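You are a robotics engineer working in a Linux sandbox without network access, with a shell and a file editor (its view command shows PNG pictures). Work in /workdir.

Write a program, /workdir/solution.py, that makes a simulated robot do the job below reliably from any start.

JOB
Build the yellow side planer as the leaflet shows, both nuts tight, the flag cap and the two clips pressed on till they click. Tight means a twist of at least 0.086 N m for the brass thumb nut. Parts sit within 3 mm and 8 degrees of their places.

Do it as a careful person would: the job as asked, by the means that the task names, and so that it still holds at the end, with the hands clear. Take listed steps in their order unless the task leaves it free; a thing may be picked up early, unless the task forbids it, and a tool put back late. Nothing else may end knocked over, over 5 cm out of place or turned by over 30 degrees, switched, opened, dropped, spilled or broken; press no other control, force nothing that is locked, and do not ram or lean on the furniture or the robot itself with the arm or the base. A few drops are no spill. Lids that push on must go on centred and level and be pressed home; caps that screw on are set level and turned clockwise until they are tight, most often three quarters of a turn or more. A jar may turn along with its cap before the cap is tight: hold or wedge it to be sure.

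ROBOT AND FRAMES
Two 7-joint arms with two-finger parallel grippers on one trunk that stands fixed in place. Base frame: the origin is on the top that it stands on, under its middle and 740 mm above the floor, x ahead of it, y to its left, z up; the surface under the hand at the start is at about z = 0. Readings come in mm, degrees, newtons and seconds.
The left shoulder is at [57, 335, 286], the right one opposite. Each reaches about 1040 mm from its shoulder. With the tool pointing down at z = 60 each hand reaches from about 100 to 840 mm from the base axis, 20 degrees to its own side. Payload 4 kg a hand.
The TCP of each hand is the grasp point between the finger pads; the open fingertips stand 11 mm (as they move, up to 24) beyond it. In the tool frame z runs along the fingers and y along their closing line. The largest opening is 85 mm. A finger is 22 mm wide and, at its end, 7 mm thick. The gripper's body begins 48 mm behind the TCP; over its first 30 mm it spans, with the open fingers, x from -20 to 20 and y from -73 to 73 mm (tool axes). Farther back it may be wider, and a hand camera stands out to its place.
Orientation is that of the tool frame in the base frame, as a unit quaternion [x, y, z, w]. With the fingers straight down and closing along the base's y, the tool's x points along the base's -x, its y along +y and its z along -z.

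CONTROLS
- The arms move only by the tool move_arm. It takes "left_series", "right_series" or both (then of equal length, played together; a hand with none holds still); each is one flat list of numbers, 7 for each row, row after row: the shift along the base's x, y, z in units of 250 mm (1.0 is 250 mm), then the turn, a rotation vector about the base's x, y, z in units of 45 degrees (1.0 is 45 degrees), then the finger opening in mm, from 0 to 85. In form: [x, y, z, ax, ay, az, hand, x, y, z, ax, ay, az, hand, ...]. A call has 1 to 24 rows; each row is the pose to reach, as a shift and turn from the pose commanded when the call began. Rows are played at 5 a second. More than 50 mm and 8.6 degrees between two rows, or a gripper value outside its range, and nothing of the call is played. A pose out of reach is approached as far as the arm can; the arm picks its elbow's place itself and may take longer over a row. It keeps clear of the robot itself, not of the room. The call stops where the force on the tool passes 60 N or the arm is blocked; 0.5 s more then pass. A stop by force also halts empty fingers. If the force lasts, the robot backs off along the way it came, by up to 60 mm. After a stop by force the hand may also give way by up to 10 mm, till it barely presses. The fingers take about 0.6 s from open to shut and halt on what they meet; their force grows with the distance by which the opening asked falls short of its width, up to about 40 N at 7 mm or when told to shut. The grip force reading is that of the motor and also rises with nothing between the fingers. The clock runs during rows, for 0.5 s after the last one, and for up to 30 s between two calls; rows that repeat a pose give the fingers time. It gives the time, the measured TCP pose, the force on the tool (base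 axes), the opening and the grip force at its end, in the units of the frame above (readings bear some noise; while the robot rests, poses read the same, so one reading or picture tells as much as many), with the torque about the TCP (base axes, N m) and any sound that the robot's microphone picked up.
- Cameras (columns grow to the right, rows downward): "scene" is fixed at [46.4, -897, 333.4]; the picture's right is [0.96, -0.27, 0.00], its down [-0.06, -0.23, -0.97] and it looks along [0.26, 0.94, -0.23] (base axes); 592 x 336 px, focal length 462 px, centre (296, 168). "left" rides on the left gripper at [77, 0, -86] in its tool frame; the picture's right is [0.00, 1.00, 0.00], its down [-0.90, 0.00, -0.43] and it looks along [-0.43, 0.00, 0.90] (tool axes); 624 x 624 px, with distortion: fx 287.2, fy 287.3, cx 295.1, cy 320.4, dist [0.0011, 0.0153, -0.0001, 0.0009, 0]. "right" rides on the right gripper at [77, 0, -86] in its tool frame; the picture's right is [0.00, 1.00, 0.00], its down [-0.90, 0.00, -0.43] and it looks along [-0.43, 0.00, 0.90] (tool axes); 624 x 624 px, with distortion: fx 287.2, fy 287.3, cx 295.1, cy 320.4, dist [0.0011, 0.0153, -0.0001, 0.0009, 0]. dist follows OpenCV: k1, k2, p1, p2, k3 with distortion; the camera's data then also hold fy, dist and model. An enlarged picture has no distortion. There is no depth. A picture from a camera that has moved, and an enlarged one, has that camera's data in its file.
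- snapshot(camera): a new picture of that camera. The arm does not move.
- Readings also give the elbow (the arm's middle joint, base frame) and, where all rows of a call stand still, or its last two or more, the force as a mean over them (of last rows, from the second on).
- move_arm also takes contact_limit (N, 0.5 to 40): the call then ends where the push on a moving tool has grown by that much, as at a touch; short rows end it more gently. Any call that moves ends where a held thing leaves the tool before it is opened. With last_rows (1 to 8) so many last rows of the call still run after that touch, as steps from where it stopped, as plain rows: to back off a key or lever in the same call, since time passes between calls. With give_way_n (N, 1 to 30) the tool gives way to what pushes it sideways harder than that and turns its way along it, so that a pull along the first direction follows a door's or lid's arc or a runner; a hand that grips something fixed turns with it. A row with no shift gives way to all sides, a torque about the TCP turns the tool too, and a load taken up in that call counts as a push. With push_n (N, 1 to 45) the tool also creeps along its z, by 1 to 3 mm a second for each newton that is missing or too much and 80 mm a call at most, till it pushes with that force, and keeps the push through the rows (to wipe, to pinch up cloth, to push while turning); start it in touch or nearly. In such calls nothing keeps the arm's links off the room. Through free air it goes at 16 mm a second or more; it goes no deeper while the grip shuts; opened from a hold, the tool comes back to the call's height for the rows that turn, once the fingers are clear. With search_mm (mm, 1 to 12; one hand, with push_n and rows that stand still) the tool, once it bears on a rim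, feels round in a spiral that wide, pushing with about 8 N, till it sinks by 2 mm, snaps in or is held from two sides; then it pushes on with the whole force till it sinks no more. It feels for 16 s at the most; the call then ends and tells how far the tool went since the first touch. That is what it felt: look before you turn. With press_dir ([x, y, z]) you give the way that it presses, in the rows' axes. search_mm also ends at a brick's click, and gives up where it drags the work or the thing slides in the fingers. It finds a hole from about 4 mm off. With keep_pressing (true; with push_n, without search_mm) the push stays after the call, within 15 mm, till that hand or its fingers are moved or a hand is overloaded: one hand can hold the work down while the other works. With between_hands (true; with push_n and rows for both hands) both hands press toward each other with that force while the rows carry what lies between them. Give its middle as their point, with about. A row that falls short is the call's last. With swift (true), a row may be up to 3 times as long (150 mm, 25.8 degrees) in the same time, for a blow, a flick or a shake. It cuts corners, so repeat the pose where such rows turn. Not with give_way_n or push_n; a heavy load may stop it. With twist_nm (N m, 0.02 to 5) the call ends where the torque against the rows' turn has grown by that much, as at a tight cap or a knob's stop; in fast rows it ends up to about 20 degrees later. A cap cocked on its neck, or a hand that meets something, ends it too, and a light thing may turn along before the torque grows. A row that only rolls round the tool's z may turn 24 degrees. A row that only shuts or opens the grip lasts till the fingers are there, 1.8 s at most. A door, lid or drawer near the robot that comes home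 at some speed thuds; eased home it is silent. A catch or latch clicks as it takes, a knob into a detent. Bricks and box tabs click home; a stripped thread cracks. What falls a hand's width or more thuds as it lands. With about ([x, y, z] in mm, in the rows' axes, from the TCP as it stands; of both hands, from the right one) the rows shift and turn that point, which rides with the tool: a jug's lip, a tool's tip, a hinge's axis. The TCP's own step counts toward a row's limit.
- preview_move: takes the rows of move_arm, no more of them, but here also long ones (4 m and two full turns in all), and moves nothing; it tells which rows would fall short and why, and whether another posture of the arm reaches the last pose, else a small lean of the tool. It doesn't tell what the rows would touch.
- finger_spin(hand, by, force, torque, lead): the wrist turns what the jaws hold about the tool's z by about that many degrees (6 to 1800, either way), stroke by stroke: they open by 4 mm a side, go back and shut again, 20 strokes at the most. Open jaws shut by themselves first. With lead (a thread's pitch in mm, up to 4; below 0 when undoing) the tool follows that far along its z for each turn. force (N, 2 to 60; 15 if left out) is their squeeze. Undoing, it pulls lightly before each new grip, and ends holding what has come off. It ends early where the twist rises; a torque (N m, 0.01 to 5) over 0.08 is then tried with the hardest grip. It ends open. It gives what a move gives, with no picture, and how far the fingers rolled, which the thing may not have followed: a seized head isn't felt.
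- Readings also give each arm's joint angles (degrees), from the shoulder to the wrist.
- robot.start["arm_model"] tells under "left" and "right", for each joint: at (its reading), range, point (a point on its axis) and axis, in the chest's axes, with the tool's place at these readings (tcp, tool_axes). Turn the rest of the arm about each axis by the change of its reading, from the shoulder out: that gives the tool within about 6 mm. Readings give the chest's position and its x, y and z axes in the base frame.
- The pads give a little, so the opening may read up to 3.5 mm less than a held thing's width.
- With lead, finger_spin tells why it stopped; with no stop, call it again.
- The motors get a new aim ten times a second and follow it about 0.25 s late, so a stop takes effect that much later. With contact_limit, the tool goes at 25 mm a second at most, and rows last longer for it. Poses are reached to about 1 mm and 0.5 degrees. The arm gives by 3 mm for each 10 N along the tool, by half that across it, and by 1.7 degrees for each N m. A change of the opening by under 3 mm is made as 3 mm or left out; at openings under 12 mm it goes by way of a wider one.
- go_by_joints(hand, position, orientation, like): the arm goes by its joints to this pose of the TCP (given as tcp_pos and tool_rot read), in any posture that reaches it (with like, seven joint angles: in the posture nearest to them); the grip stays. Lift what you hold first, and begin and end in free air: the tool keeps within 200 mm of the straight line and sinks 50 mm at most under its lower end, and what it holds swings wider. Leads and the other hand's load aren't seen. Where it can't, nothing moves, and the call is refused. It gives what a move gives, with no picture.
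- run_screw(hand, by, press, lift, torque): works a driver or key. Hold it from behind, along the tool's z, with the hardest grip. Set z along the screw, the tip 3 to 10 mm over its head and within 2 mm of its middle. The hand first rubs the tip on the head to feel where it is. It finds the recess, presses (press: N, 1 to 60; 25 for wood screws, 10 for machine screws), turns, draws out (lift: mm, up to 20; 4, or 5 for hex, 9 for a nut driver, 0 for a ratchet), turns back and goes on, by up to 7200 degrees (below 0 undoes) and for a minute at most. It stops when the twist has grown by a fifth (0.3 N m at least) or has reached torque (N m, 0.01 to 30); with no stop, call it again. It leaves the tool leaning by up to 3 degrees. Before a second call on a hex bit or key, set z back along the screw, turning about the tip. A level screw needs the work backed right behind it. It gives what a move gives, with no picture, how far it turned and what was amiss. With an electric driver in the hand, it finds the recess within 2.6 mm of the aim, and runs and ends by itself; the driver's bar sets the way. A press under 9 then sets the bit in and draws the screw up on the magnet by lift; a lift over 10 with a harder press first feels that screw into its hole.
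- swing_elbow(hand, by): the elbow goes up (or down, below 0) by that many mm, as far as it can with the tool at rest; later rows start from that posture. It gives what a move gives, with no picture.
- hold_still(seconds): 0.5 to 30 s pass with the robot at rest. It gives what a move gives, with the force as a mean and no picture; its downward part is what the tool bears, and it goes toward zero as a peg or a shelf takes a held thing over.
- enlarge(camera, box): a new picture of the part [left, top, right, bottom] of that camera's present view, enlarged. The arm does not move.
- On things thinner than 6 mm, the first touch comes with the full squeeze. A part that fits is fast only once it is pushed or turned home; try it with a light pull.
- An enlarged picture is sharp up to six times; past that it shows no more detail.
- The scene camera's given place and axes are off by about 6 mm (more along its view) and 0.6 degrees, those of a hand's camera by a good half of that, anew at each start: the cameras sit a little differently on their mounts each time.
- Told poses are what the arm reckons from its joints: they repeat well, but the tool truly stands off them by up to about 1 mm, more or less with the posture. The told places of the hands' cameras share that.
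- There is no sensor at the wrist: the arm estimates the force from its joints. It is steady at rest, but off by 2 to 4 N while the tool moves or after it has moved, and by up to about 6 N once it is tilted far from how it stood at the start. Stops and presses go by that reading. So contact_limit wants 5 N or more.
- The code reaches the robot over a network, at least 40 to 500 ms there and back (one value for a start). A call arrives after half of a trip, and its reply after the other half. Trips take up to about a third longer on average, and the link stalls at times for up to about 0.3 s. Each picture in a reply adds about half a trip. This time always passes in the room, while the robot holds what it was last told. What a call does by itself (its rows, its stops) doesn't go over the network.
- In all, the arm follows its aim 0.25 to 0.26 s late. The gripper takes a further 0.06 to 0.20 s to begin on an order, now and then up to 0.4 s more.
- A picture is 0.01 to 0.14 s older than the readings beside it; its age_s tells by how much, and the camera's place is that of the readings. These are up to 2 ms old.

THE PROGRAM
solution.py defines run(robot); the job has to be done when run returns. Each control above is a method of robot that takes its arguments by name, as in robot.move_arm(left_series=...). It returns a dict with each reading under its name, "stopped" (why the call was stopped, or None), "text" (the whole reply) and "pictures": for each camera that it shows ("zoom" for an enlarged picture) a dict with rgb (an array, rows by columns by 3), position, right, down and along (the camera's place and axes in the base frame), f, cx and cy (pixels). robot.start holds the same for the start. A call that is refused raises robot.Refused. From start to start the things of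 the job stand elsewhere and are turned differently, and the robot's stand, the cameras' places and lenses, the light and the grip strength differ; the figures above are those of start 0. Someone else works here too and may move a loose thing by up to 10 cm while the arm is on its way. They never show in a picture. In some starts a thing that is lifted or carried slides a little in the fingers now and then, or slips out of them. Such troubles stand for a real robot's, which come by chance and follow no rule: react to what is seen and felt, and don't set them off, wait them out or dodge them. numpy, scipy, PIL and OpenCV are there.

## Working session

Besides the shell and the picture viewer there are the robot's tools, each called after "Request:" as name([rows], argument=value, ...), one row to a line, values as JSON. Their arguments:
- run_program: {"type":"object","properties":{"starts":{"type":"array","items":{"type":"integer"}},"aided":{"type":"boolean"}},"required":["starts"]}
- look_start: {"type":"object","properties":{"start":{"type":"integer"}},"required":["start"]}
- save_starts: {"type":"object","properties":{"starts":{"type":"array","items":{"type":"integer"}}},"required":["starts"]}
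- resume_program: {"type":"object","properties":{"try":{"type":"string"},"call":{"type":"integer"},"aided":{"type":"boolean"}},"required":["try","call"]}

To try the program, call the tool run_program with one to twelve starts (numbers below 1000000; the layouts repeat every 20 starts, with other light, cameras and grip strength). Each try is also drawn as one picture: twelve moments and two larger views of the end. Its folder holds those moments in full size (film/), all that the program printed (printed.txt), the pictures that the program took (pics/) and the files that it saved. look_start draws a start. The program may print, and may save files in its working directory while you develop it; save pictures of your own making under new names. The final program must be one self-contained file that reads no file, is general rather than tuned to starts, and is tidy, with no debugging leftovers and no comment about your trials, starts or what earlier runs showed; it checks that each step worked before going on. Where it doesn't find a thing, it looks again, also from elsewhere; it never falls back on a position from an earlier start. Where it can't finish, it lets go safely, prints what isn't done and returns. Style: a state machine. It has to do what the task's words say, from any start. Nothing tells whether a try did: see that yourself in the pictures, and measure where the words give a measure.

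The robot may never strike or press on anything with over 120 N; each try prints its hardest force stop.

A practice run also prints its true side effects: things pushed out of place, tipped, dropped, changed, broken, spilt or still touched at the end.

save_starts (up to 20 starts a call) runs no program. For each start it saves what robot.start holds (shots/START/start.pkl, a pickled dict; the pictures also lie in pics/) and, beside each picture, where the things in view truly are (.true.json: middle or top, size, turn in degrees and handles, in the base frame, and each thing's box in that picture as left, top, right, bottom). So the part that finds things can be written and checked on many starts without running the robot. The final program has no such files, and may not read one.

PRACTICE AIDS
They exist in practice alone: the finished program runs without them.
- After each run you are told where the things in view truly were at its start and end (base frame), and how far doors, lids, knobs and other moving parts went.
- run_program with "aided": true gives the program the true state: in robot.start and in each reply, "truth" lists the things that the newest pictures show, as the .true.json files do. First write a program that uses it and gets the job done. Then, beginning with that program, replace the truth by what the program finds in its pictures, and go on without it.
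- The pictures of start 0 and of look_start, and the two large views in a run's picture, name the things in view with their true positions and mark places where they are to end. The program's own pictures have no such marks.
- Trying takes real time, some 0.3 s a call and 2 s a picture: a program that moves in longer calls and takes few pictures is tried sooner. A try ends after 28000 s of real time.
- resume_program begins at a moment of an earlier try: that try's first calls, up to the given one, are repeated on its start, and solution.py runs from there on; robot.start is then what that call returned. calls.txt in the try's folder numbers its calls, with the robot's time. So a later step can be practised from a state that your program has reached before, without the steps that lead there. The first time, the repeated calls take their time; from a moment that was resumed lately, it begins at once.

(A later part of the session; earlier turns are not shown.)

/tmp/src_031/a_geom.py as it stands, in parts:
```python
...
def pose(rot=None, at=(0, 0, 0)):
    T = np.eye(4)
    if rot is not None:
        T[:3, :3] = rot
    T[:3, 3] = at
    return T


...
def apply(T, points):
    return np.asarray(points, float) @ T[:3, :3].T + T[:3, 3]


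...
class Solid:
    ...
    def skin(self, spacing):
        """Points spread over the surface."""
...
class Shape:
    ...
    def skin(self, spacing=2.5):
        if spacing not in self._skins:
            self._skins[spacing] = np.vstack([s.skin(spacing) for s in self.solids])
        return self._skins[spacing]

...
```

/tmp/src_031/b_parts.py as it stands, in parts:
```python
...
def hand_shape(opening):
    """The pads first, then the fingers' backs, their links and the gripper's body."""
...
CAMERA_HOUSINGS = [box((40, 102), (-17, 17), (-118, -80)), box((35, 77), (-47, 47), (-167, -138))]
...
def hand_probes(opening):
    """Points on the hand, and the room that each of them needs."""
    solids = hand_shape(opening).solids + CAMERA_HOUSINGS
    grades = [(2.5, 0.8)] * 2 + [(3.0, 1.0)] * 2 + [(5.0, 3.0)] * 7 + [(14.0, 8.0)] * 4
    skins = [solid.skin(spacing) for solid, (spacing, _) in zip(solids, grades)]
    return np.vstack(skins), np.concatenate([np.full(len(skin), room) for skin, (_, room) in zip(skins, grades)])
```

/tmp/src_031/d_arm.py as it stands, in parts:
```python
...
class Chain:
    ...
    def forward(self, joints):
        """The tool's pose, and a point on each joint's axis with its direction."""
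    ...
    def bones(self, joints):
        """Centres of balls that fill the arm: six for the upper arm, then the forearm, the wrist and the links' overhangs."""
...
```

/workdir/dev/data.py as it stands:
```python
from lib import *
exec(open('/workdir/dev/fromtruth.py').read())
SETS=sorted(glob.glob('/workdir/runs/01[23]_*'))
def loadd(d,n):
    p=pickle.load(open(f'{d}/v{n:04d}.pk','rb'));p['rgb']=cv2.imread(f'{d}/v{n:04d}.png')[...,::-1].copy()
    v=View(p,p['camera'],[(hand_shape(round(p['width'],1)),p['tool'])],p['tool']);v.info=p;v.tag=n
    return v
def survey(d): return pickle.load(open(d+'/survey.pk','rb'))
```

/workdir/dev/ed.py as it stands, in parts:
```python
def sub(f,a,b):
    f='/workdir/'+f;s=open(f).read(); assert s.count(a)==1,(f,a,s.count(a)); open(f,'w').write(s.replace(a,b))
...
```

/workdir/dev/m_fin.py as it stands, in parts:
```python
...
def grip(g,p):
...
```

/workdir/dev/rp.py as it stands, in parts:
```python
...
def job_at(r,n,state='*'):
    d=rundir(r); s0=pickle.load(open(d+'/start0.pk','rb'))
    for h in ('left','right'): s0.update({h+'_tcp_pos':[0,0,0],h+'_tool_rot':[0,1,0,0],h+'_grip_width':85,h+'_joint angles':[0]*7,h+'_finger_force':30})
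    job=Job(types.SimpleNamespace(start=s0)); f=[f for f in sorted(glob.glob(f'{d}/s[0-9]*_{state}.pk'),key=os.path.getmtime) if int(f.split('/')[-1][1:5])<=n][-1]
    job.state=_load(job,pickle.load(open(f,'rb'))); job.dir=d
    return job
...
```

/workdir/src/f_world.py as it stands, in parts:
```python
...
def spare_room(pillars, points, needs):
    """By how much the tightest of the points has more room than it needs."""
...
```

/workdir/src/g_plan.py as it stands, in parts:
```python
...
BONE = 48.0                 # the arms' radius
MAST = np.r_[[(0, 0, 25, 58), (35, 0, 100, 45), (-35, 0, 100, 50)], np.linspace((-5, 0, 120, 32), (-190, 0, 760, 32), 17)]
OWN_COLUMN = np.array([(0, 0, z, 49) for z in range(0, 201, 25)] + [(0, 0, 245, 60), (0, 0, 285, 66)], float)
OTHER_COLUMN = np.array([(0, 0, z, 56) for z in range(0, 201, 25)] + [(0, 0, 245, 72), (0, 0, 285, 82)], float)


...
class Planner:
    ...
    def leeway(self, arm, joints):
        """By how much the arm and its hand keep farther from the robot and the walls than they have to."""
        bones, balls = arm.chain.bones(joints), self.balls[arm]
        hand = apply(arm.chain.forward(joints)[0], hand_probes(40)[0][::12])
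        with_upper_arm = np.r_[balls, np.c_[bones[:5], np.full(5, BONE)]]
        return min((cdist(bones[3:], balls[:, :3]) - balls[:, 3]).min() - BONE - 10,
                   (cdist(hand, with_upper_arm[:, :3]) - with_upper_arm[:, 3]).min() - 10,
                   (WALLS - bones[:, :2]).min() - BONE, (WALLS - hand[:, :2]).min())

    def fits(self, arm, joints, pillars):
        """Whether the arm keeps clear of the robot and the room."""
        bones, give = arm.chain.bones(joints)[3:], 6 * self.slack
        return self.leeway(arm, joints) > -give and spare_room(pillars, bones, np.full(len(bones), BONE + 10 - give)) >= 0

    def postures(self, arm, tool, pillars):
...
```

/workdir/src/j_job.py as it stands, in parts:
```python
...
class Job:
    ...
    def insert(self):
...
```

```bash
cd /workdir && cat src/b_parts.py | sed -n 75,133p; cat dev/rp.py; cat dev/t_why2.py; cat dev/exp14.py; ls runs/033_start132/s06* | tr '\n' ' '
```

```text
def cap_shape():
    return Shape([lathe([(6.7, 0), (7.0, 0.3), (7.0, 7.9), (5.5, 10.7), (3.5, 11.5), (1.5, 12.0)])],
                 [round_mark(0, 0, 10.7, 5.5), round_mark(0, 0, 0, 3.2, -EZ)])


def flag_shape():
    return Shape([lathe([(8, 0), (8, 7.6), (7.25, 8.4)]), box((5, 115), (-1.95, 1.95), (0.6, 4.5), 0.7),
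                  box((80, 115), (-45, 0), (1.4, 3.4), 0.3)], [round_mark(0, 0, 8.4, 4), round_mark(0, 0, 0, 4, -EZ)])


def clip_shape():
    jaws = [(x * 6.35, y * half, z) for x in (-1, 1) for y in (-1, 1) for half, z in ((6.8, 11.5), (6.8, 24.2), (3.1, 41.2))]
    return Shape([lathe([(7.0, 0), (7.95, 0.9), (7.95, 11.2)]), Solid(jaws, 0.5)],
                 [np.c_[ring(0, 0, 0, 1.5, 10)[:, [2, 0, 1]] + (7.3 * s, 0, 20.9),
                        np.cross(EX, ring(0, 0, 0, 1, 10)[:, [2, 0, 1]]), np.tile(s * EX, (10, 1))] for s in (-1, 1)])


# ---------------------------------------------------------------- the hand (in the tool's frame)

def fingertip(opening):
    """How far the fingertips stand beyond the TCP."""
    return float(np.sqrt(57.15 ** 2 - (opening / 2 - 5.2) ** 2) - 33.0)


def pad(opening, side):
    tip, a = fingertip(opening), np.radians(np.linspace(0, 90, 7))
    profile = [(s * (5.9 + 5.1 * np.cos(t)), tip - 5.1 + 5.1 * np.sin(t)) for s in (-1, 1) for t in a]
    profile += [(-11, tip - 37.5), (11, tip - 37.5)]
    return Solid([(x, side * (opening / 2 + y), z) for x, z in profile for y in (0, 6.5)])


@functools.lru_cache(None)
def hand_shape(opening):
    """The pads first, then the fingers' backs, their links and the gripper's body."""
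    tip, half = fingertip(opening), opening / 2
    solids = [pad(opening, s) for s in (-1, 1)]
    solids += [box((-7.5, 7.5), (s * (half + 6), s * (half + 14)), (tip - 40, tip - 5.5), 0, False) for s in (-1, 1)]
    for s in (-1, 1):
        knuckle = [(half + 1, tip - 37), (half + 17, tip - 36), (half + 33, tip - 45), (half + 33, tip - 54), (half + 1, tip - 50)]
        outer = [(half + 22, tip - 50), (half + 33, tip - 46), (70, -68), (70, -92), (30, -96)]
        inner = [(half + 2, tip - 42), (half + 14, tip - 42), (20, -80), (6, -80)]
        for outline, depth in ((knuckle, 14), (outer, 14), (inner, 19.5)):
            solids.append(Solid([(x, s * y, z) for x in (-depth, depth) for y, z in outline], outlined=False))
    solids += [box((-20, 20), (-22, 22), (-100, -50), 0, False), lathe([(30, -72), (39, -95), (45, -170)], count=12, outlined=False),
               box((-55, -29), (-18, 18), (-122, -80), 0, False)]
    return Shape(solids)


CAMERA_HOUSINGS = [box((40, 102), (-17, 17), (-118, -80)), box((35, 77), (-47, 47), (-167, -138))]


@functools.lru_cache(None)
def hand_probes(opening):
    """Points on the hand, and the room that each of them needs."""
    solids = hand_shape(opening).solids + CAMERA_HOUSINGS
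    grades = [(2.5, 0.8)] * 2 + [(3.0, 1.0)] * 2 + [(5.0, 3.0)] * 7 + [(14.0, 8.0)] * 4
    skins = [solid.skin(spacing) for solid, (spacing, _) in zip(solids, grades)]
    return np.vstack(skins), np.concatenate([np.full(len(skin), room) for skin, (_, room) in zip(skins, grades)])
# offline replay of saved states and views
from data import *
import time,types,re
_src=open('/workdir/dev/dbg2.py').read(); _KS=PARTS+[HULL]; DBG={}
exec(_src[_src.index('def _load'):_src.index('def _stated')])
def rundir(r): return glob.glob(f'/workdir/runs/{r}')[0]
def setarm(arm,tool,joints,width):
    R=arm.link.readings; R[arm.name+'_tcp_pos']=tool[:3,3]-arm.offset; R[arm.name+'_tool_rot']=Rotation.from_matrix(tool[:3,:3]).as_quat()
    R[arm.name+'_joint angles']=joints; R[arm.name+'_grip_width']=width
def job_at(r,n,state='*'):
    d=rundir(r); s0=pickle.load(open(d+'/start0.pk','rb'))
    for h in ('left','right'): s0.update({h+'_tcp_pos':[0,0,0],h+'_tool_rot':[0,1,0,0],h+'_grip_width':85,h+'_joint angles':[0]*7,h+'_finger_force':30})
    job=Job(types.SimpleNamespace(start=s0)); f=[f for f in sorted(glob.glob(f'{d}/s[0-9]*_{state}.pk'),key=os.path.getmtime) if int(f.split('/')[-1][1:5])<=n][-1]
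    job.state=_load(job,pickle.load(open(f,'rb'))); job.dir=d
    return job
def use_view(job,n):
    v=loadd(job.dir,n); v.wood=v.info['wood']; arm=job.arms[v.info['arm']=='right']; setarm(arm,v.tool,v.info['joints'],v.info['width'])
    base=list(v.screens)
    def look(*a,**k): v.screens=list(base); return v
    arm.look=look; return arm,v
def loglines(r): return open(rundir(r)+'/log.txt').read().split('\n')
from rp import *
job=job_at(sys.argv[1],int(sys.argv[2]),'CHOOSE'); w=job.world; st=w.todo[0]; t=next(t for t in w.loose if t.kind is st.kind)
for P in (job.planner,job.router):
    C=collections.Counter(); pillars=w.pillars(without=t); good=[]
    for g in t.kind.grips(t.pose,True):
        pick=t.pose@g.taking; c,o=P.pick_cost(t,g)
        if c==np.inf: C['hand']+=1; continue
        for arm in job.arms:
            if not arm.chain.postures(pick): C['reach',arm.name]+=1; continue
            js=list(P.postures(arm,pick,pillars))
            if not js: C['fits',arm.name]+=1; continue
            if not any(P.glide(arm,j,line(pick,raised(pick,LOOK_HEIGHT),25,5),pillars) is not None for j in js): C['rise',arm.name]+=1; continue
            C['ok',arm.name]+=1; good.append((round(g.cost+c+(lean(pick)/35)**2,1),arm.name[0],round(lean(pick)),g.width,round(g.cost,1)))
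    print(t.middle,dict(C),sorted(good)[:12])
_run13 = run
RESUMES = {1062: '028_start99/s0371_PRESS', 1206: '028_start83/s0433_PRESS', 1169: '028_start96/s0428_RECOVER'}
def run(robot):
    global RESUME
    t = robot.start['time']
    if t > 1: RESUME = '/workdir/runs/' + RESUMES[min(RESUMES, key=lambda k: abs(k - t))] + '.pk'
    _run13(robot)
runs/033_start132/s0608_APPROACH.pk runs/033_start132/s0608_CHOOSE.pk runs/033_start132/s0611_GRASP.pk runs/033_start132/s0613_RECOVER.pk runs/033_start132/s0613_SURVEY.pk runs/033_start132/s0623_APPROACH.pk runs/033_start132/s0623_CHOOSE.pk runs/033_start132/s0634_RECOVER.pk runs/033_start132/s0634_SURVEY.pk runs/033_start132/s0671_APPROACH.pk runs/033_start132/s0671_CHOOSE.pk runs/033_start132/s0673_RECOVER.pk runs/033_start132/s0673_SURVEY.pk runs/033_start132/s0674_RECOVER.pk runs/033_start132/s0674_SURVEY.pk 
```

```bash
cd /workdir && cat > dev/t_body.py <<'E'
from rp import *
def report(job,arm,tool,width,tag):
    P=job.planner; balls=P.balls[arm]
    pts=hand_probes(round(width))[0]; W=apply(tool,pts)
    D=cdist(W,balls[:,:3])-balls[:,3]; i,j=np.unravel_index(D.argmin(),D.shape)
    D2=(cdist(apply(tool,hand_probes(40)[0][::12]),balls[:,:3])-balls[:,3]).min()
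    print(tag,'dense',round(D.min(),1),'sparse40',round(D2,1),'probe',pts[i].round(),'at',W[i].round(),'r',np.hypot(*(W[i,:2]-arm.chain.shoulder[:2])).round(1),'ball',balls[j].round())
for n,st,at,w in ((611,'GRASP',(131.1,-369.5,67.8),46.8),(611,'GRASP',(131.2,-368.7,81.9),47.2),(611,'GRASP',(130.4,-369.3,217.5),84.8),(671,'APPROACH',(126.6,-373,216.9),84.8),(671,'APPROACH',(127,-376.4,212.7),54.9),(623,'APPROACH',(127.2,-370.1,84.7),60),(623,'APPROACH',(128.1,-370.7,142.9),60),(592,'GRASP',(146.2,-383.1,30),54)):
    job=job_at('033_start132',n,st); p=job.plan; T=p.thing.pose@p.grip.taking; T[:3,3]=np.array(at)+p.arm.offset
    report(job,p.arm,T,w,f'{n} {at} x{T[:3,0].round(1)} z{T[:3,2].round(1)}')
print(len(hand_probes(40)[0]))
E
python3 dev/t_body.py; sed -n '975,981p;1012,1024p;1057,1061p;1125,1140p' runs/033_start132/log.txt | cut -c1-330
```

```text
611 (131.1, -369.5, 67.8) x[-0.5  0.5  0.7] z[-0.5  0.5 -0.7] dense 9.4 sparse40 12.5 probe [  9. -25.  20.] at [  99. -373.   59.] r 57.6 ball [  60. -330.   50.   49.]
611 (131.2, -368.7, 81.9) x[-0.5  0.5  0.7] z[-0.5  0.5 -0.7] dense 8.1 sparse40 11.2 probe [  9. -25.  20.] at [  99. -372.   73.] r 57.1 ball [  60. -330.   75.   49.]
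611 (130.4, -369.3, 217.5) x[-0.5  0.5  0.7] z[-0.5  0.5 -0.7] dense 12.7 sparse40 7.3 probe [ 11. -42.   6.] at [  92. -391.  220.] r 68.4 ball [  60. -330.  245.   60.]
671 (126.6, -373, 216.9) x[-0.5  0.5  0.7] z[-0.3  0.7 -0.7] dense 9.1 sparse40 5.6 probe [ 11. -42.   6.] at [  84. -385.  211.] r 60.0 ball [  60. -330.  245.   60.]
671 (127, -376.4, 212.7) x[-0.5  0.5  0.7] z[-0.3  0.7 -0.7] dense 6.1 sparse40 8.5 probe [  9. -32.  19.] at [  91. -376.  198.] r 55.1 ball [  60. -330.  200.   49.]
623 (127.2, -370.1, 84.7) x[-0.8  0.3  0.6] z[-0.4  0.4 -0.8] dense -5.3 sparse40 14.3 probe [102.  17. -80.] at [  94. -357.  209.] r 42.9 ball [  60. -330.  200.   49.]
623 (128.1, -370.7, 142.9) x[-0.8  0.3  0.6] z[-0.4  0.4 -0.8] dense -18.4 sparse40 7.4 probe [102.  17. -80.] at [  95. -357.  267.] r 44.0 ball [  60. -330.  285.   66.]
592 (146.2, -383.1, 30) x[-0.8  0.1  0.6] z[-0.5  0.3 -0.8] dense 22.2 sparse40 30.2 probe [102.  17. -80.] at [ 110. -381.  154.] r 71.1 ball [  60. -330.  150.   49.]
3650
  #746 t2314 go_by_ r  p[ 130.6 -369.1  216.7] F[-0.7 -0.5  0. ] M[0.29, -0.05, -0.17] w84.8 g0.1 dq[-0.2 -0.  -0.1 -0.2 -0.1  0.5  0.3] stops so far: 1
  #747 t2315 move_a6 r  p[ 131.3 -369.1   82. ] F[ 2.5 -3.2  2.3] M[0.23, -0.1, -0.02] w47.2 g0.2  stops so far: 1
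  #749 t2317 move_a4 r  p[ 130.4 -434.    97.7] F[-0.7 -0.5 -0.2] M[0.24, 0.14, -0.17] w46.8 g0.1  stops so far: 1
  #751 t2319 move_a3 r  p[ 130.5 -375.    84.6] F[ 0.2 -0.7  0.2] M[0.21, 0.04, -0.11] w46.8 g0.0  right hand out of reach, approached as far as the arm can: row 3 (row 3: the arm would meet the robot's body; short by 7.0 mm and 0.0 degrees) | stops so far: 1
APPROACH: the right arm fell short
[RECOVER #751 t2319]
[SURVEY #751 t2319]
[APPROACH #787 t2477]
  #789 t2510 go_by_ r  p[ 225.4 -411.6  219.2] F[ 0.6 -0.3 -0.7] M[0.27, 0.2, -0.03] w84.8 g0.2 dq[ 1.9 -0.5  2.3 -0.1 -0.4  0.2  0.8] stops so far: 1
  #791 t2511 go_by_ r  p[ 173.5 -393.9  203.2] F[ 0.5 -0.5 -1. ] M[0.16, 0.13, -0.02] w84.8 g0.0 dq[-0.1 -0.6  0.3 -0.2 -0.3  0.4  0.5] stops so far: 1
  #793 t2512 go_by_ r  p[ 149.1 -382.2  200.6] F[ 1.5  0.5 -0.7] M[0.07, 0.2, 0.04] w84.8 g0.2 dq[ 0.2 -1.   0.7 -0.  -0.4  0.2  1. ] stops so far: 1
  #795 t2514 move_a5 r  p[ 127.5 -369.6   85.3] F[ 0.2  0.  -0.7] M[0.09, 0.07, 0.02] w60.1 g0.1  stops so far: 1
  #797 t2516 move_a4 r  p[ 192.7 -369.6  100.4] F[-0.6 -0.5 -0.9] M[0.11, 0.08, -0.01] w60.1 g0.1  stops so far: 1
  #799 t2518 move_a3 r  p[ 127.5 -369.2   84.8] F[ 0.8 -0.5  0.1] M[0.13, 0.27, -0.16] w60.1 g0.1  stops so far: 1
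   single blue clip[ 124.4 -364.9    7.5] up[ 0.  1. -0.] s0.93 f0.81 v1.00 w1.40 -> pair 1.8s
   confirm#799 blue clip[ 124.9 -364.6    7.4] up[-0.  1. -0.] s0.84 f0.69 v1.00 w1.77 d[ 0.1 -0.4 -0.1 -0.3 -0.1  0.4]
[GRASP #799 t2518]
  #800 t2520 move_a1 r  p[ 128.2 -369.2   85. ] F[ 0.9 -0.7  0.1] M[0.15, 0.25, -0.18] w60.1 g0.1  right hand out of reach, approached as far as the arm can: row 1 (row 1: the arm would meet the robot's body; short by 10.0 mm and 1.0 degrees) | stops so far: 1
GRASP: the right arm fell short
[RECOVER #800 t2520]
[APPROACH #837 t2681]
  #838 t2716 go_by_ r  p[ 126.5 -373.8  217.5] F[-1.  -0.5 -0.4] M[0.32, 0.09, -0.25] w84.8 g0.0 dq[-0.4 -0.2 -0.2 -0.2 -0.1  0.6  0.2] stops so far: 1
  #839 t2717 move_a6 r  p[ 127.4 -376.1  212.6] F[-0.5 -4.8  4.9] M[0.12, 0.17, -0.02] w54.3 g2.0  right hand out of reach, approached as far as the arm can: row 1 (row 1: the arm would meet the robot's body; short by 21.0 mm and 0.0 degrees) | stops so far: 1
APPROACH: the right arm fell short
[RECOVER #839 t2717]
[APPROACH #910 t3062]
  #911 t3096 go_by_ r  p[ 130.2 -368.6  217.2] F[ 0.5 -0.7 -2.1] M[0.3, 0.27, 0.0] w84.8 g0.1 dq[-0.2 -0.9  0.3 -0.  -0.4  0.2  0.8] stops so far: 1
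  #912 t3098 move_a6 r  p[ 131.1 -369.2   82.3] F[ 2.5 -1.8  0.8] M[0.1, 0.15, 0.06] w47.2 g0.8  stops so far: 1
  #914 t3100 move_a4 r  p[ 129.9 -434.5   98.1] F[ 0.4  0.1 -1.5] M[0.26, 0.36, 0.03] w46.8 g0.0  stops so far: 1
  #916 t3101 move_a3 r  p[ 130.8 -375.5   84.5] F[-0.5 -0.9 -1.4] M[0.33, 0.12, -0.07] w46.8 g0.1  right hand out of reach, approached as far as the arm can: row 3 (row 3: the arm would meet the robot's body; short by 7.0 mm and 0.0 degrees) | stops so far: 1
APPROACH: the right arm fell short
[FINISH #916 t3101]
  #917 t3103 move_a4 r  p[ 130.3 -376.2  217. ] F[-0.1 -1.  -1.8] M[0.34, 0.22, -0.16] w46.8 g0.0  stops so far: 1
  #918 t3110 go_by_ r  p[ 254.3 -559.1  526.3] F[ 0.5  0.8 -1.5] M[-0.12, 0.16, -0.07] w46.8 g0.0 dq[-1.7  0.1 -1.5 -0.5 -0.1  0.3  0.4] stops so far: 1
Not done: blue clip
```

```bash
cd /workdir && cat > /tmp/q.py <<'E'
import sys; sys.path.insert(0,'/workdir/dev')
from rp import *
P,N=hand_probes(40); print(collections.Counter(N))
for s in hand_shape(40).solids+CAMERA_HOUSINGS: print(len(s.corners), len(s.skin(14.0)), len(s.skin(25.0)))
E
python3 /tmp/q.py; sed -n 60,207p src/a_geom.py; cat dev/t_plan.py dev/t_moved.py
```

```text
Counter({np.float64(3.0): 2194, np.float64(0.8): 744, np.float64(8.0): 364, np.float64(1.0): 348})
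32 24 3
32 24 3
8 9 3
8 9 3
10 19 6
10 53 29
8 33 15
10 19 6
10 53 29
8 33 15
8 54 26
36 198 70
8 34 18
8 42 26
8 90 30

def apply(T, points):
    return np.asarray(points, float) @ T[:3, :3].T + T[:3, 3]


def nudged(T, step):
    """T shifted by step[:3] and turned about its own origin by step[3:], in the parent's axes."""
    return pose(rotation(step[3:]) @ T[:3, :3], T[:3, 3] + step[:3])


def step_between(A, B):
    """The step for which nudged(A, step) is B."""
    return np.r_[B[:3, 3] - A[:3, 3], rotation_vector(B[:3, :3] @ A[:3, :3].T)]


def angle_between(a, b):
    return float(np.degrees(np.arccos(np.clip(unit(a) @ unit(b), -1, 1))))


def swing(a, b):
    """The smallest rotation that takes direction a to direction b."""
    axis = np.cross(unit(a), unit(b))
    if np.linalg.norm(axis) < 1e-8:
        axis = np.cross(a, EX if abs(unit(a)[0]) < 0.9 else EY)
    return rotation(unit(axis) * angle_between(a, b))


def yaw_of(T):
    return float(np.degrees(np.arctan2(T[1, 0] - T[0, 1], T[0, 0] + T[1, 1])))


def levelled(T):
    return pose(rotation(EZ * yaw_of(T)), T[:3, 3])


# ---------------------------------------------------------------- shapes

class Solid:
    """The convex hull of some corners, grown by a rounding radius."""

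    def __init__(self, corners, rounding=0.0, outlined=True):
        self.corners = np.asarray(corners, float)
        self.rounding = rounding
        self.outlined = outlined
        self.planes = np.unique(np.round(ConvexHull(self.corners).equations, 4), axis=0)
        self.planes[:, 3] -= rounding

    def gap(self, points):
        return (points @ self.planes[:, :3].T + self.planes[:, 3]).max(axis=1)

    def hides(self, eye, points, grown=0.0):
        """Which points lie behind or inside the solid, seen from the eye."""
        start = self.planes[:, :3] @ eye + self.planes[:, 3] - grown
        slope = (points - eye) @ self.planes[:, :3].T
        slope = np.where(np.abs(slope) < 1e-9, 1e-9, slope)
        cut = -start / slope
        enter = np.where(slope < 0, cut, 0.0).max(axis=1)
        leave = np.where(slope > 0, cut, 1.0).min(axis=1)
        return enter < np.minimum(leave, 1.0)

    def skin(self, spacing):
        """Points spread over the surface."""
        hull = ConvexHull(self.corners)
        points = []
        for (a, b, c), plane in zip(self.corners[hull.simplices], hull.equations):
            n = int(max(np.linalg.norm(b - a), np.linalg.norm(c - a), np.linalg.norm(c - b)) / spacing * 1.5) + 1
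            i, j = np.triu_indices(n + 1)
            points.append(a + np.outer(i / n, b - a) + np.outer(1 - j / n, c - a) + plane[:3] * self.rounding)
        points = np.vstack(points)
        return points[np.unique(np.round(points / spacing), axis=0, return_index=True)[1]]


def box(xs, ys, zs, rounding=0.0, outlined=True):
    spans = [(min(s) + rounding, max(s) - rounding) for s in (xs, ys, zs)]
    return Solid(list(itertools.product(*spans)), rounding, outlined)


def ring(x, y, z, radius, count=36):
    a = np.arange(count) * 2 * np.pi / count
    return np.c_[x + radius * np.cos(a), y + radius * np.sin(a), np.full(count, float(z))]


def lathe(profile, x=0.0, y=0.0, count=36, outlined=True):
    """A turned solid from (radius, z) pairs."""
    return Solid(np.vstack([ring(x, y, z, r, count) for r, z in profile]), outlined=outlined)


def mark(corners, facing=EZ, spacing=2.0, closed=True, trim=0.0):
    """A line on a face: rows of point, direction and the face's normal."""
    corners = np.asarray(corners, float)
    rows = []
    for a, b in zip(corners, np.roll(corners, -1, axis=0) if closed else corners[1:]):
        length = np.linalg.norm(b - a) - 2 * trim
        n = max(1, round(length / spacing))
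        for s in trim + (np.arange(n) + 0.5) * length / n:
            rows.append(np.r_[a + unit(b - a) * s, unit(b - a), facing])
    return np.array(rows)


def round_mark(x, y, z, radius, facing=EZ, count=24):
    points = ring(x, y, z, radius, count)
    return np.c_[points, np.cross(EZ, unit(points - (x, y, z))), np.tile(facing, (count, 1))]


class Shape:
    """A rigid thing: convex solids, and lines on them that show in a picture."""

    def __init__(self, solids, marks=()):
        self.solids = list(solids)
        self.marks = np.vstack(marks) if len(marks) else np.zeros((0, 9))
        self._skins = {}

    def skin(self, spacing=2.5):
        if spacing not in self._skins:
            self._skins[spacing] = np.vstack([s.skin(spacing) for s in self.solids])
        return self._skins[spacing]

    def middle(self):
        return (self.skin().min(axis=0) + self.skin().max(axis=0)) / 2

    def top(self):
        return float(self.skin()[:, 2].max())

    def size(self):
        return float(np.ptp(self.skin(), axis=0).max())

    def gap(self, points):
        return np.min([s.gap(points) for s in self.solids], axis=0)

    def hides(self, T, eye, points, grown=0.0):
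        back = inv(T)
        eye, points = apply(back, eye), apply(back, points)
        hidden = np.zeros(len(points), bool)
        for solid in self.solids:
            hidden |= solid.hides(eye, points, grown)
        return hidden

    def squashed(self, across, width):
        """The shape as it looks when it is pinched to that width along a direction."""
        scale = np.eye(3) - np.outer(across, across) * (1 - width / np.ptp(self.skin() @ across))
        return Shape([Solid(s.corners @ scale, s.rounding, s.outlined) for s in self.solids],
                     [np.c_[self.marks[:, :3] @ scale, self.marks[:, 3:]]])

    def lowest(self, T):
        return min(apply(T, s.corners)[:, 2].min() - s.rounding for s in self.solids)
from lib import *
exec(open('dev/fromtruth.py').read())
from truth import truth
import time
class R:
    Refused=Exception
def setup(n):
    r=R();r.start=pickle.load(open(f'shots/{n}/start.pkl','rb'));link=Link(r);arms=[Arm(link,h) for h in('left','right')]
    th=[x for x in map(thing_of,[t for t in truth(n) if 'yaw' in t]) if x]
    if n==10:
        t=[t for t in th if t.kind is BLUE_CLIP][0];th.remove(t);th.append(Thing(BLUE_CLIP,BLUE_CLIP.usual(shift(199.6,-363,7.5)@turn(EZ,-12)@turn(EX,-90)@shift(z=-21))))
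    c=[t for t in truth(n) if t['name']=='strike flag'][0]['centre']
    w=World();w.set_board(shift(round(c[0]-47,-1),c[1]+254,18));w.loose=[x for x in th if x.kind is not HULL]
    return w,arms,Planner(w,arms)
def desc(p):
    pick=p.thing.pose@p.grip.taking;e=PP.place_cost(p.thing,p.grip,p.goal)[1]
    return f"{p.arm.name[0]} c{p.cost:.1f} l{lean(pick):.0f}/{lean(p.goal.pose@p.grip.tool):.0f} w{p.grip.width:.0f}/{p.opening:.0f}"+(f" e{e:.0f}" if e else '')+(' skew' if np.abs(p.grip.tool-p.grip.taking).max()>.01 else '')+f" g{p.grip.cost:.1f}"
def play(w,P,n):
    global PP;PP=P;out=[]
    for st in STEPS:
        t0=time.time();c=[t for t in w.loose if t.kind is st.kind];via=''
        for hop in range(4):
            if not c: break
            ok=[x for x in (Search(P,t,P.seats(st)).run() for t in c) if x] if len(c)>1 else []
            p=min(ok,key=lambda p:p.cost) if ok else next(filter(None,(P.plan(t,st,[]) for t in c)),None)
            if not p: out.append(f'**{st.kind.name[:6]} NONE {via} {c[0].middle.round()} {time.time()-t0:.0f}s**');w.loose.remove(c[0]);break
            w.loose.remove(p.thing)
            if p.goal.step:
                if p.cost>2.5 or via or time.time()-t0>5: out.append(f"{st.kind.name[:6]}:{via}{desc(p)} {time.time()-t0:.0f}s")
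                break
            via+=f'VIA[{p.thing.middle.round()[:2]} {desc(p)}] ';c=[Thing(st.kind,p.goal.landing)];w.loose+=c
        else: out.append(f'**{st.kind.name[:6]} LOOP {via}**');w.loose.remove(c[0])
        w.build_in(st,w.seat(st))
    print(n,'\n   '.join(out),flush=True)
if __name__=='__main__':
  for n in map(int,sys.argv[1:]):
    w,arms,P=setup(n);play(w,P,n)
# plan chains for parts that someone has moved by up to 10 cm
from t_plan import *
import t_plan
rng=np.random.default_rng(int(sys.argv[1]))
for trial in range(int(sys.argv[2])):
    n=int(rng.integers(20)); w,arms,P=setup(n); t_plan.PP=P; P1=Planner(w,arms,1)
    st=STEPS[int(rng.integers(len(STEPS)))]; kind=st.kind
    for s in STEPS[:STEPS.index(st)]:
        [w.loose.remove(t) for t in [t for t in w.loose if t.kind is s.kind][:1]]; w.build_in(s,w.seat(s))
    c=[t for t in w.loose if t.kind is kind]
    if not c: continue
    t=c[int(rng.integers(len(c)))]; w.loose.remove(t); rel=Relief(w); trunk=Eyes(Crew(P,P)).trunk
    for k in range(300):
        a=rng.uniform(0,7); m=Thing(kind,shift(*np.r_[np.cos(a),np.sin(a)]*rng.uniform(50,100))@shift(*t.middle)@turn(EZ,rng.uniform(-30,30))@shift(*-t.middle)@t.pose)
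        h=rel.under(m.skin,0.); h2=rel.under(m.skin,100.)
        if h2.max()<19 and h.min()==h2.max() and trunk.gap(m.skin).min()>5 and min(p.gap(m.skin).min() for p in w.pillars()[1:])>3: break
    else: continue
    t=Thing(kind,raised(m.pose,h.min()-kind.shape.lowest(m.pose))); w.loose.append(t); out=f'{n} {kind.name} {t.middle.round()} '; show=False
    for hop in range(5):
        t0=time.time(); p=P.plan(t,st,[])
        if not p: p=P1.plan(t,st,[]); out+='SLACK '; show=True
        if not p: out+=f'**NONE {time.time()-t0:.0f}s'; break
        out+=f'[{desc(p)} {time.time()-t0:.0f}s] '; show|=hop>1 or p.cost>7
        if p.goal.step: break
        w.loose.remove(t); t=Thing(kind,p.goal.landing); w.loose.append(t)
    print(out if show else '.',flush=True)
```

```bash
cd /workdir && rm -rf /tmp/src_033 && cp -r src /tmp/src_033 && cat dev/ed.py && cat > /tmp/e.py <<'E'
import sys; sys.path.insert(0,'/workdir/dev')
from ed import *
sub('src/b_parts.py','''    return np.vstack(skins), np.concatenate([np.full(len(skin), room) for skin, (_, room) in zip(skins, grades)])
''','''    return np.vstack(skins), np.concatenate([np.full(len(skin), room) for skin, (_, room) in zip(skins, grades)])


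@functools.lru_cache(None)
def hand_outline(opening):
    """Few points on the hand, with all its corners among them."""
    solids = hand_shape(opening).solids + CAMERA_HOUSINGS
    return np.vstack([solid.corners for solid in solids] + [solid.skin(30.0) for solid in solids[4:]])
''')
sub('src/g_plan.py','''OWN_COLUMN = np.array([(0, 0, z, 49) for z in range(0, 201, 25)] + [(0, 0, 245, 60), (0, 0, 285, 66)], float)
OTHER_COLUMN = np.array([(0, 0, z, 56) for z in range(0, 201, 25)] + [(0, 0, 245, 72), (0, 0, 285, 82)], float)
''','''OWN_COLUMN = np.array([(0, 0, z, 57) for z in range(0, 201, 25)] + [(0, 0, 245, 60), (0, 0, 285, 66)], float)
OTHER_COLUMN = np.r_[OWN_COLUMN[:-2], [(0, 0, 245, 72), (0, 0, 285, 82)]]
''')
sub('src/g_plan.py','''        hand = apply(arm.chain.forward(joints)[0], hand_probes(40)[0][::12])
        with_upper_arm = np.r_[balls, np.c_[bones[:5], np.full(5, BONE)]]
        return min((cdist(bones[3:], balls[:, :3]) - balls[:, 3]).min() - BONE - 10,
                   (cdist(hand, with_upper_arm[:, :3]) - with_upper_arm[:, 3]).min() - 10,
''','''        hand = apply(arm.chain.forward(joints)[0], hand_outline(50))
        near = np.r_[balls, np.c_[bones[:5], np.full(5, BONE)]]
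        near = near[np.linalg.norm(near[:, :3] - hand.mean(axis=0), axis=1) < near[:, 3] + 180]
        return min((cdist(bones[3:], balls[:, :3]) - balls[:, 3]).min() - BONE - 10,
                   (cdist(hand, near[:, :3]) - near[:, 3]).min(initial=50) - 8,
''')
sub('src/g_plan.py','''        bones, give = arm.chain.bones(joints)[3:], 6 * self.slack
        return self.leeway(arm, joints) > -give and spare_room(pillars, bones, np.full(len(bones), BONE + 10 - give)) >= 0
''','''        bones = arm.chain.bones(joints)[3:]
        needs = np.full(len(bones), BONE + 10 - 6 * self.slack)
        return self.leeway(arm, joints) > -3 * self.slack and spare_room(pillars, bones, needs) >= 0
''')
E
python3 /tmp/e.py; cat dev/lib.py dev/data.py | head -40
```

```text
def sub(f,a,b):
    f='/workdir/'+f;s=open(f).read(); assert s.count(a)==1,(f,a,s.count(a)); open(f,'w').write(s.replace(a,b))
def between(f,a,b,new):
    """replace from the start of a up to (not including) b"""
    f='/workdir/'+f;s=open(f).read(); assert s.count(a)==1,(f,a,s.count(a)); i=s.index(a);j=s.index(b,i+len(a)) if b else len(s); open(f,'w').write(s[:i]+new+s[j:])
import pickle,sys,glob,os
from scipy.spatial import cKDTree
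PIXEL_ORIGIN=0.0; EDGE_FLOOR=0.012; EDGE_DOUBT=4.0
for _f in sorted(glob.glob('/workdir/src/*.py')):
    exec(compile(open(_f).read(),_f,'exec'))
np.set_printoptions(precision=2,suppress=True,linewidth=200)
def told(p): 
    R=np.c_[p['right'],p['down'],p['along']]; U,_,V=np.linalg.svd(R); return pose(U@V,p['position'])
def load(f): return pickle.load(open(f if f.endswith('.pkl') else f+'.pkl','rb'))
def draw(view,items,s=1.5,gamma=.7):
    im=(255*(view.picture['rgb'][...,::-1]/255.)**gamma).astype(np.uint8); im=cv2.resize(im,None,fx=s,fy=s,interpolation=cv2.INTER_CUBIC)
    for sh,T in items:
        P,n,o=edge_points(sh,T,view); u=view.project(apply(T,P))[0]
        for a,oo in zip(u,o): cv2.circle(im,tuple(np.round(((a+.5)*s-.5)*8).astype(int)),7,(0,0,255) if oo else (255,0,0),-1,cv2.LINE_AA,3)
    return im
def tile(ims,cols,out=None):
    h=max(i.shape[0] for i in ims);w=max(i.shape[1] for i in ims)
    ims=[cv2.copyMakeBorder(i,0,h-i.shape[0],0,w-i.shape[1],0) for i in ims]
    while len(ims)%cols: ims.append(ims[0]*0)
    im=np.vstack([np.hstack(ims[k:k+cols]) for k in range(0,len(ims),cols)])
    if out: cv2.imwrite(out,im)
    return im
def bundle(make,par,views,Ts,free,sig,iters=6,spread0=.6,shared=False,verbose=True):
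    """fit shape parameters and per-view (or one shared) pose"""
    par=dict(par); Ts=[T.copy() for T in Ts]; T0=[T.copy() for T in Ts]
    n=1 if shared else len(views)
    for it in range(iters):
        spread=max(.15,spread0*.65**it); sh=make(par); A=[];b=[]
        shs=[make({**par,k:par[k]+1e-3}) for k in free]
        for i,v in enumerate(views):
            j=0 if shared else i; T=Ts[j]
            e=Edges(sh,T,v,2*spread+.3)
            if not len(e.points): continue
            m,w,sl=e.pulls(T,spread); J=np.zeros((len(m),len(free)+6*n)); J[:,len(free)+6*j:len(free)+6*j+6]=sl
            for k,s2 in enumerate(shs):
                P2=edge_points(s2,T,v)[0]; d,idx=cKDTree(P2).query(e.points)
                J[:,k]=np.where(d<.05,np.sum(((P2[idx]-e.points)@T[:3,:3].T)*sl[:,:3],1)/1e-3,0)
            J[:,:len(free)]=np.clip(J[:,:len(free)],-3,3)
            A.append(J*np.sqrt(w)[:,None]/.3);b.append(m*np.sqrt(w)/.3)
        res=np.concatenate(b)*.3
```

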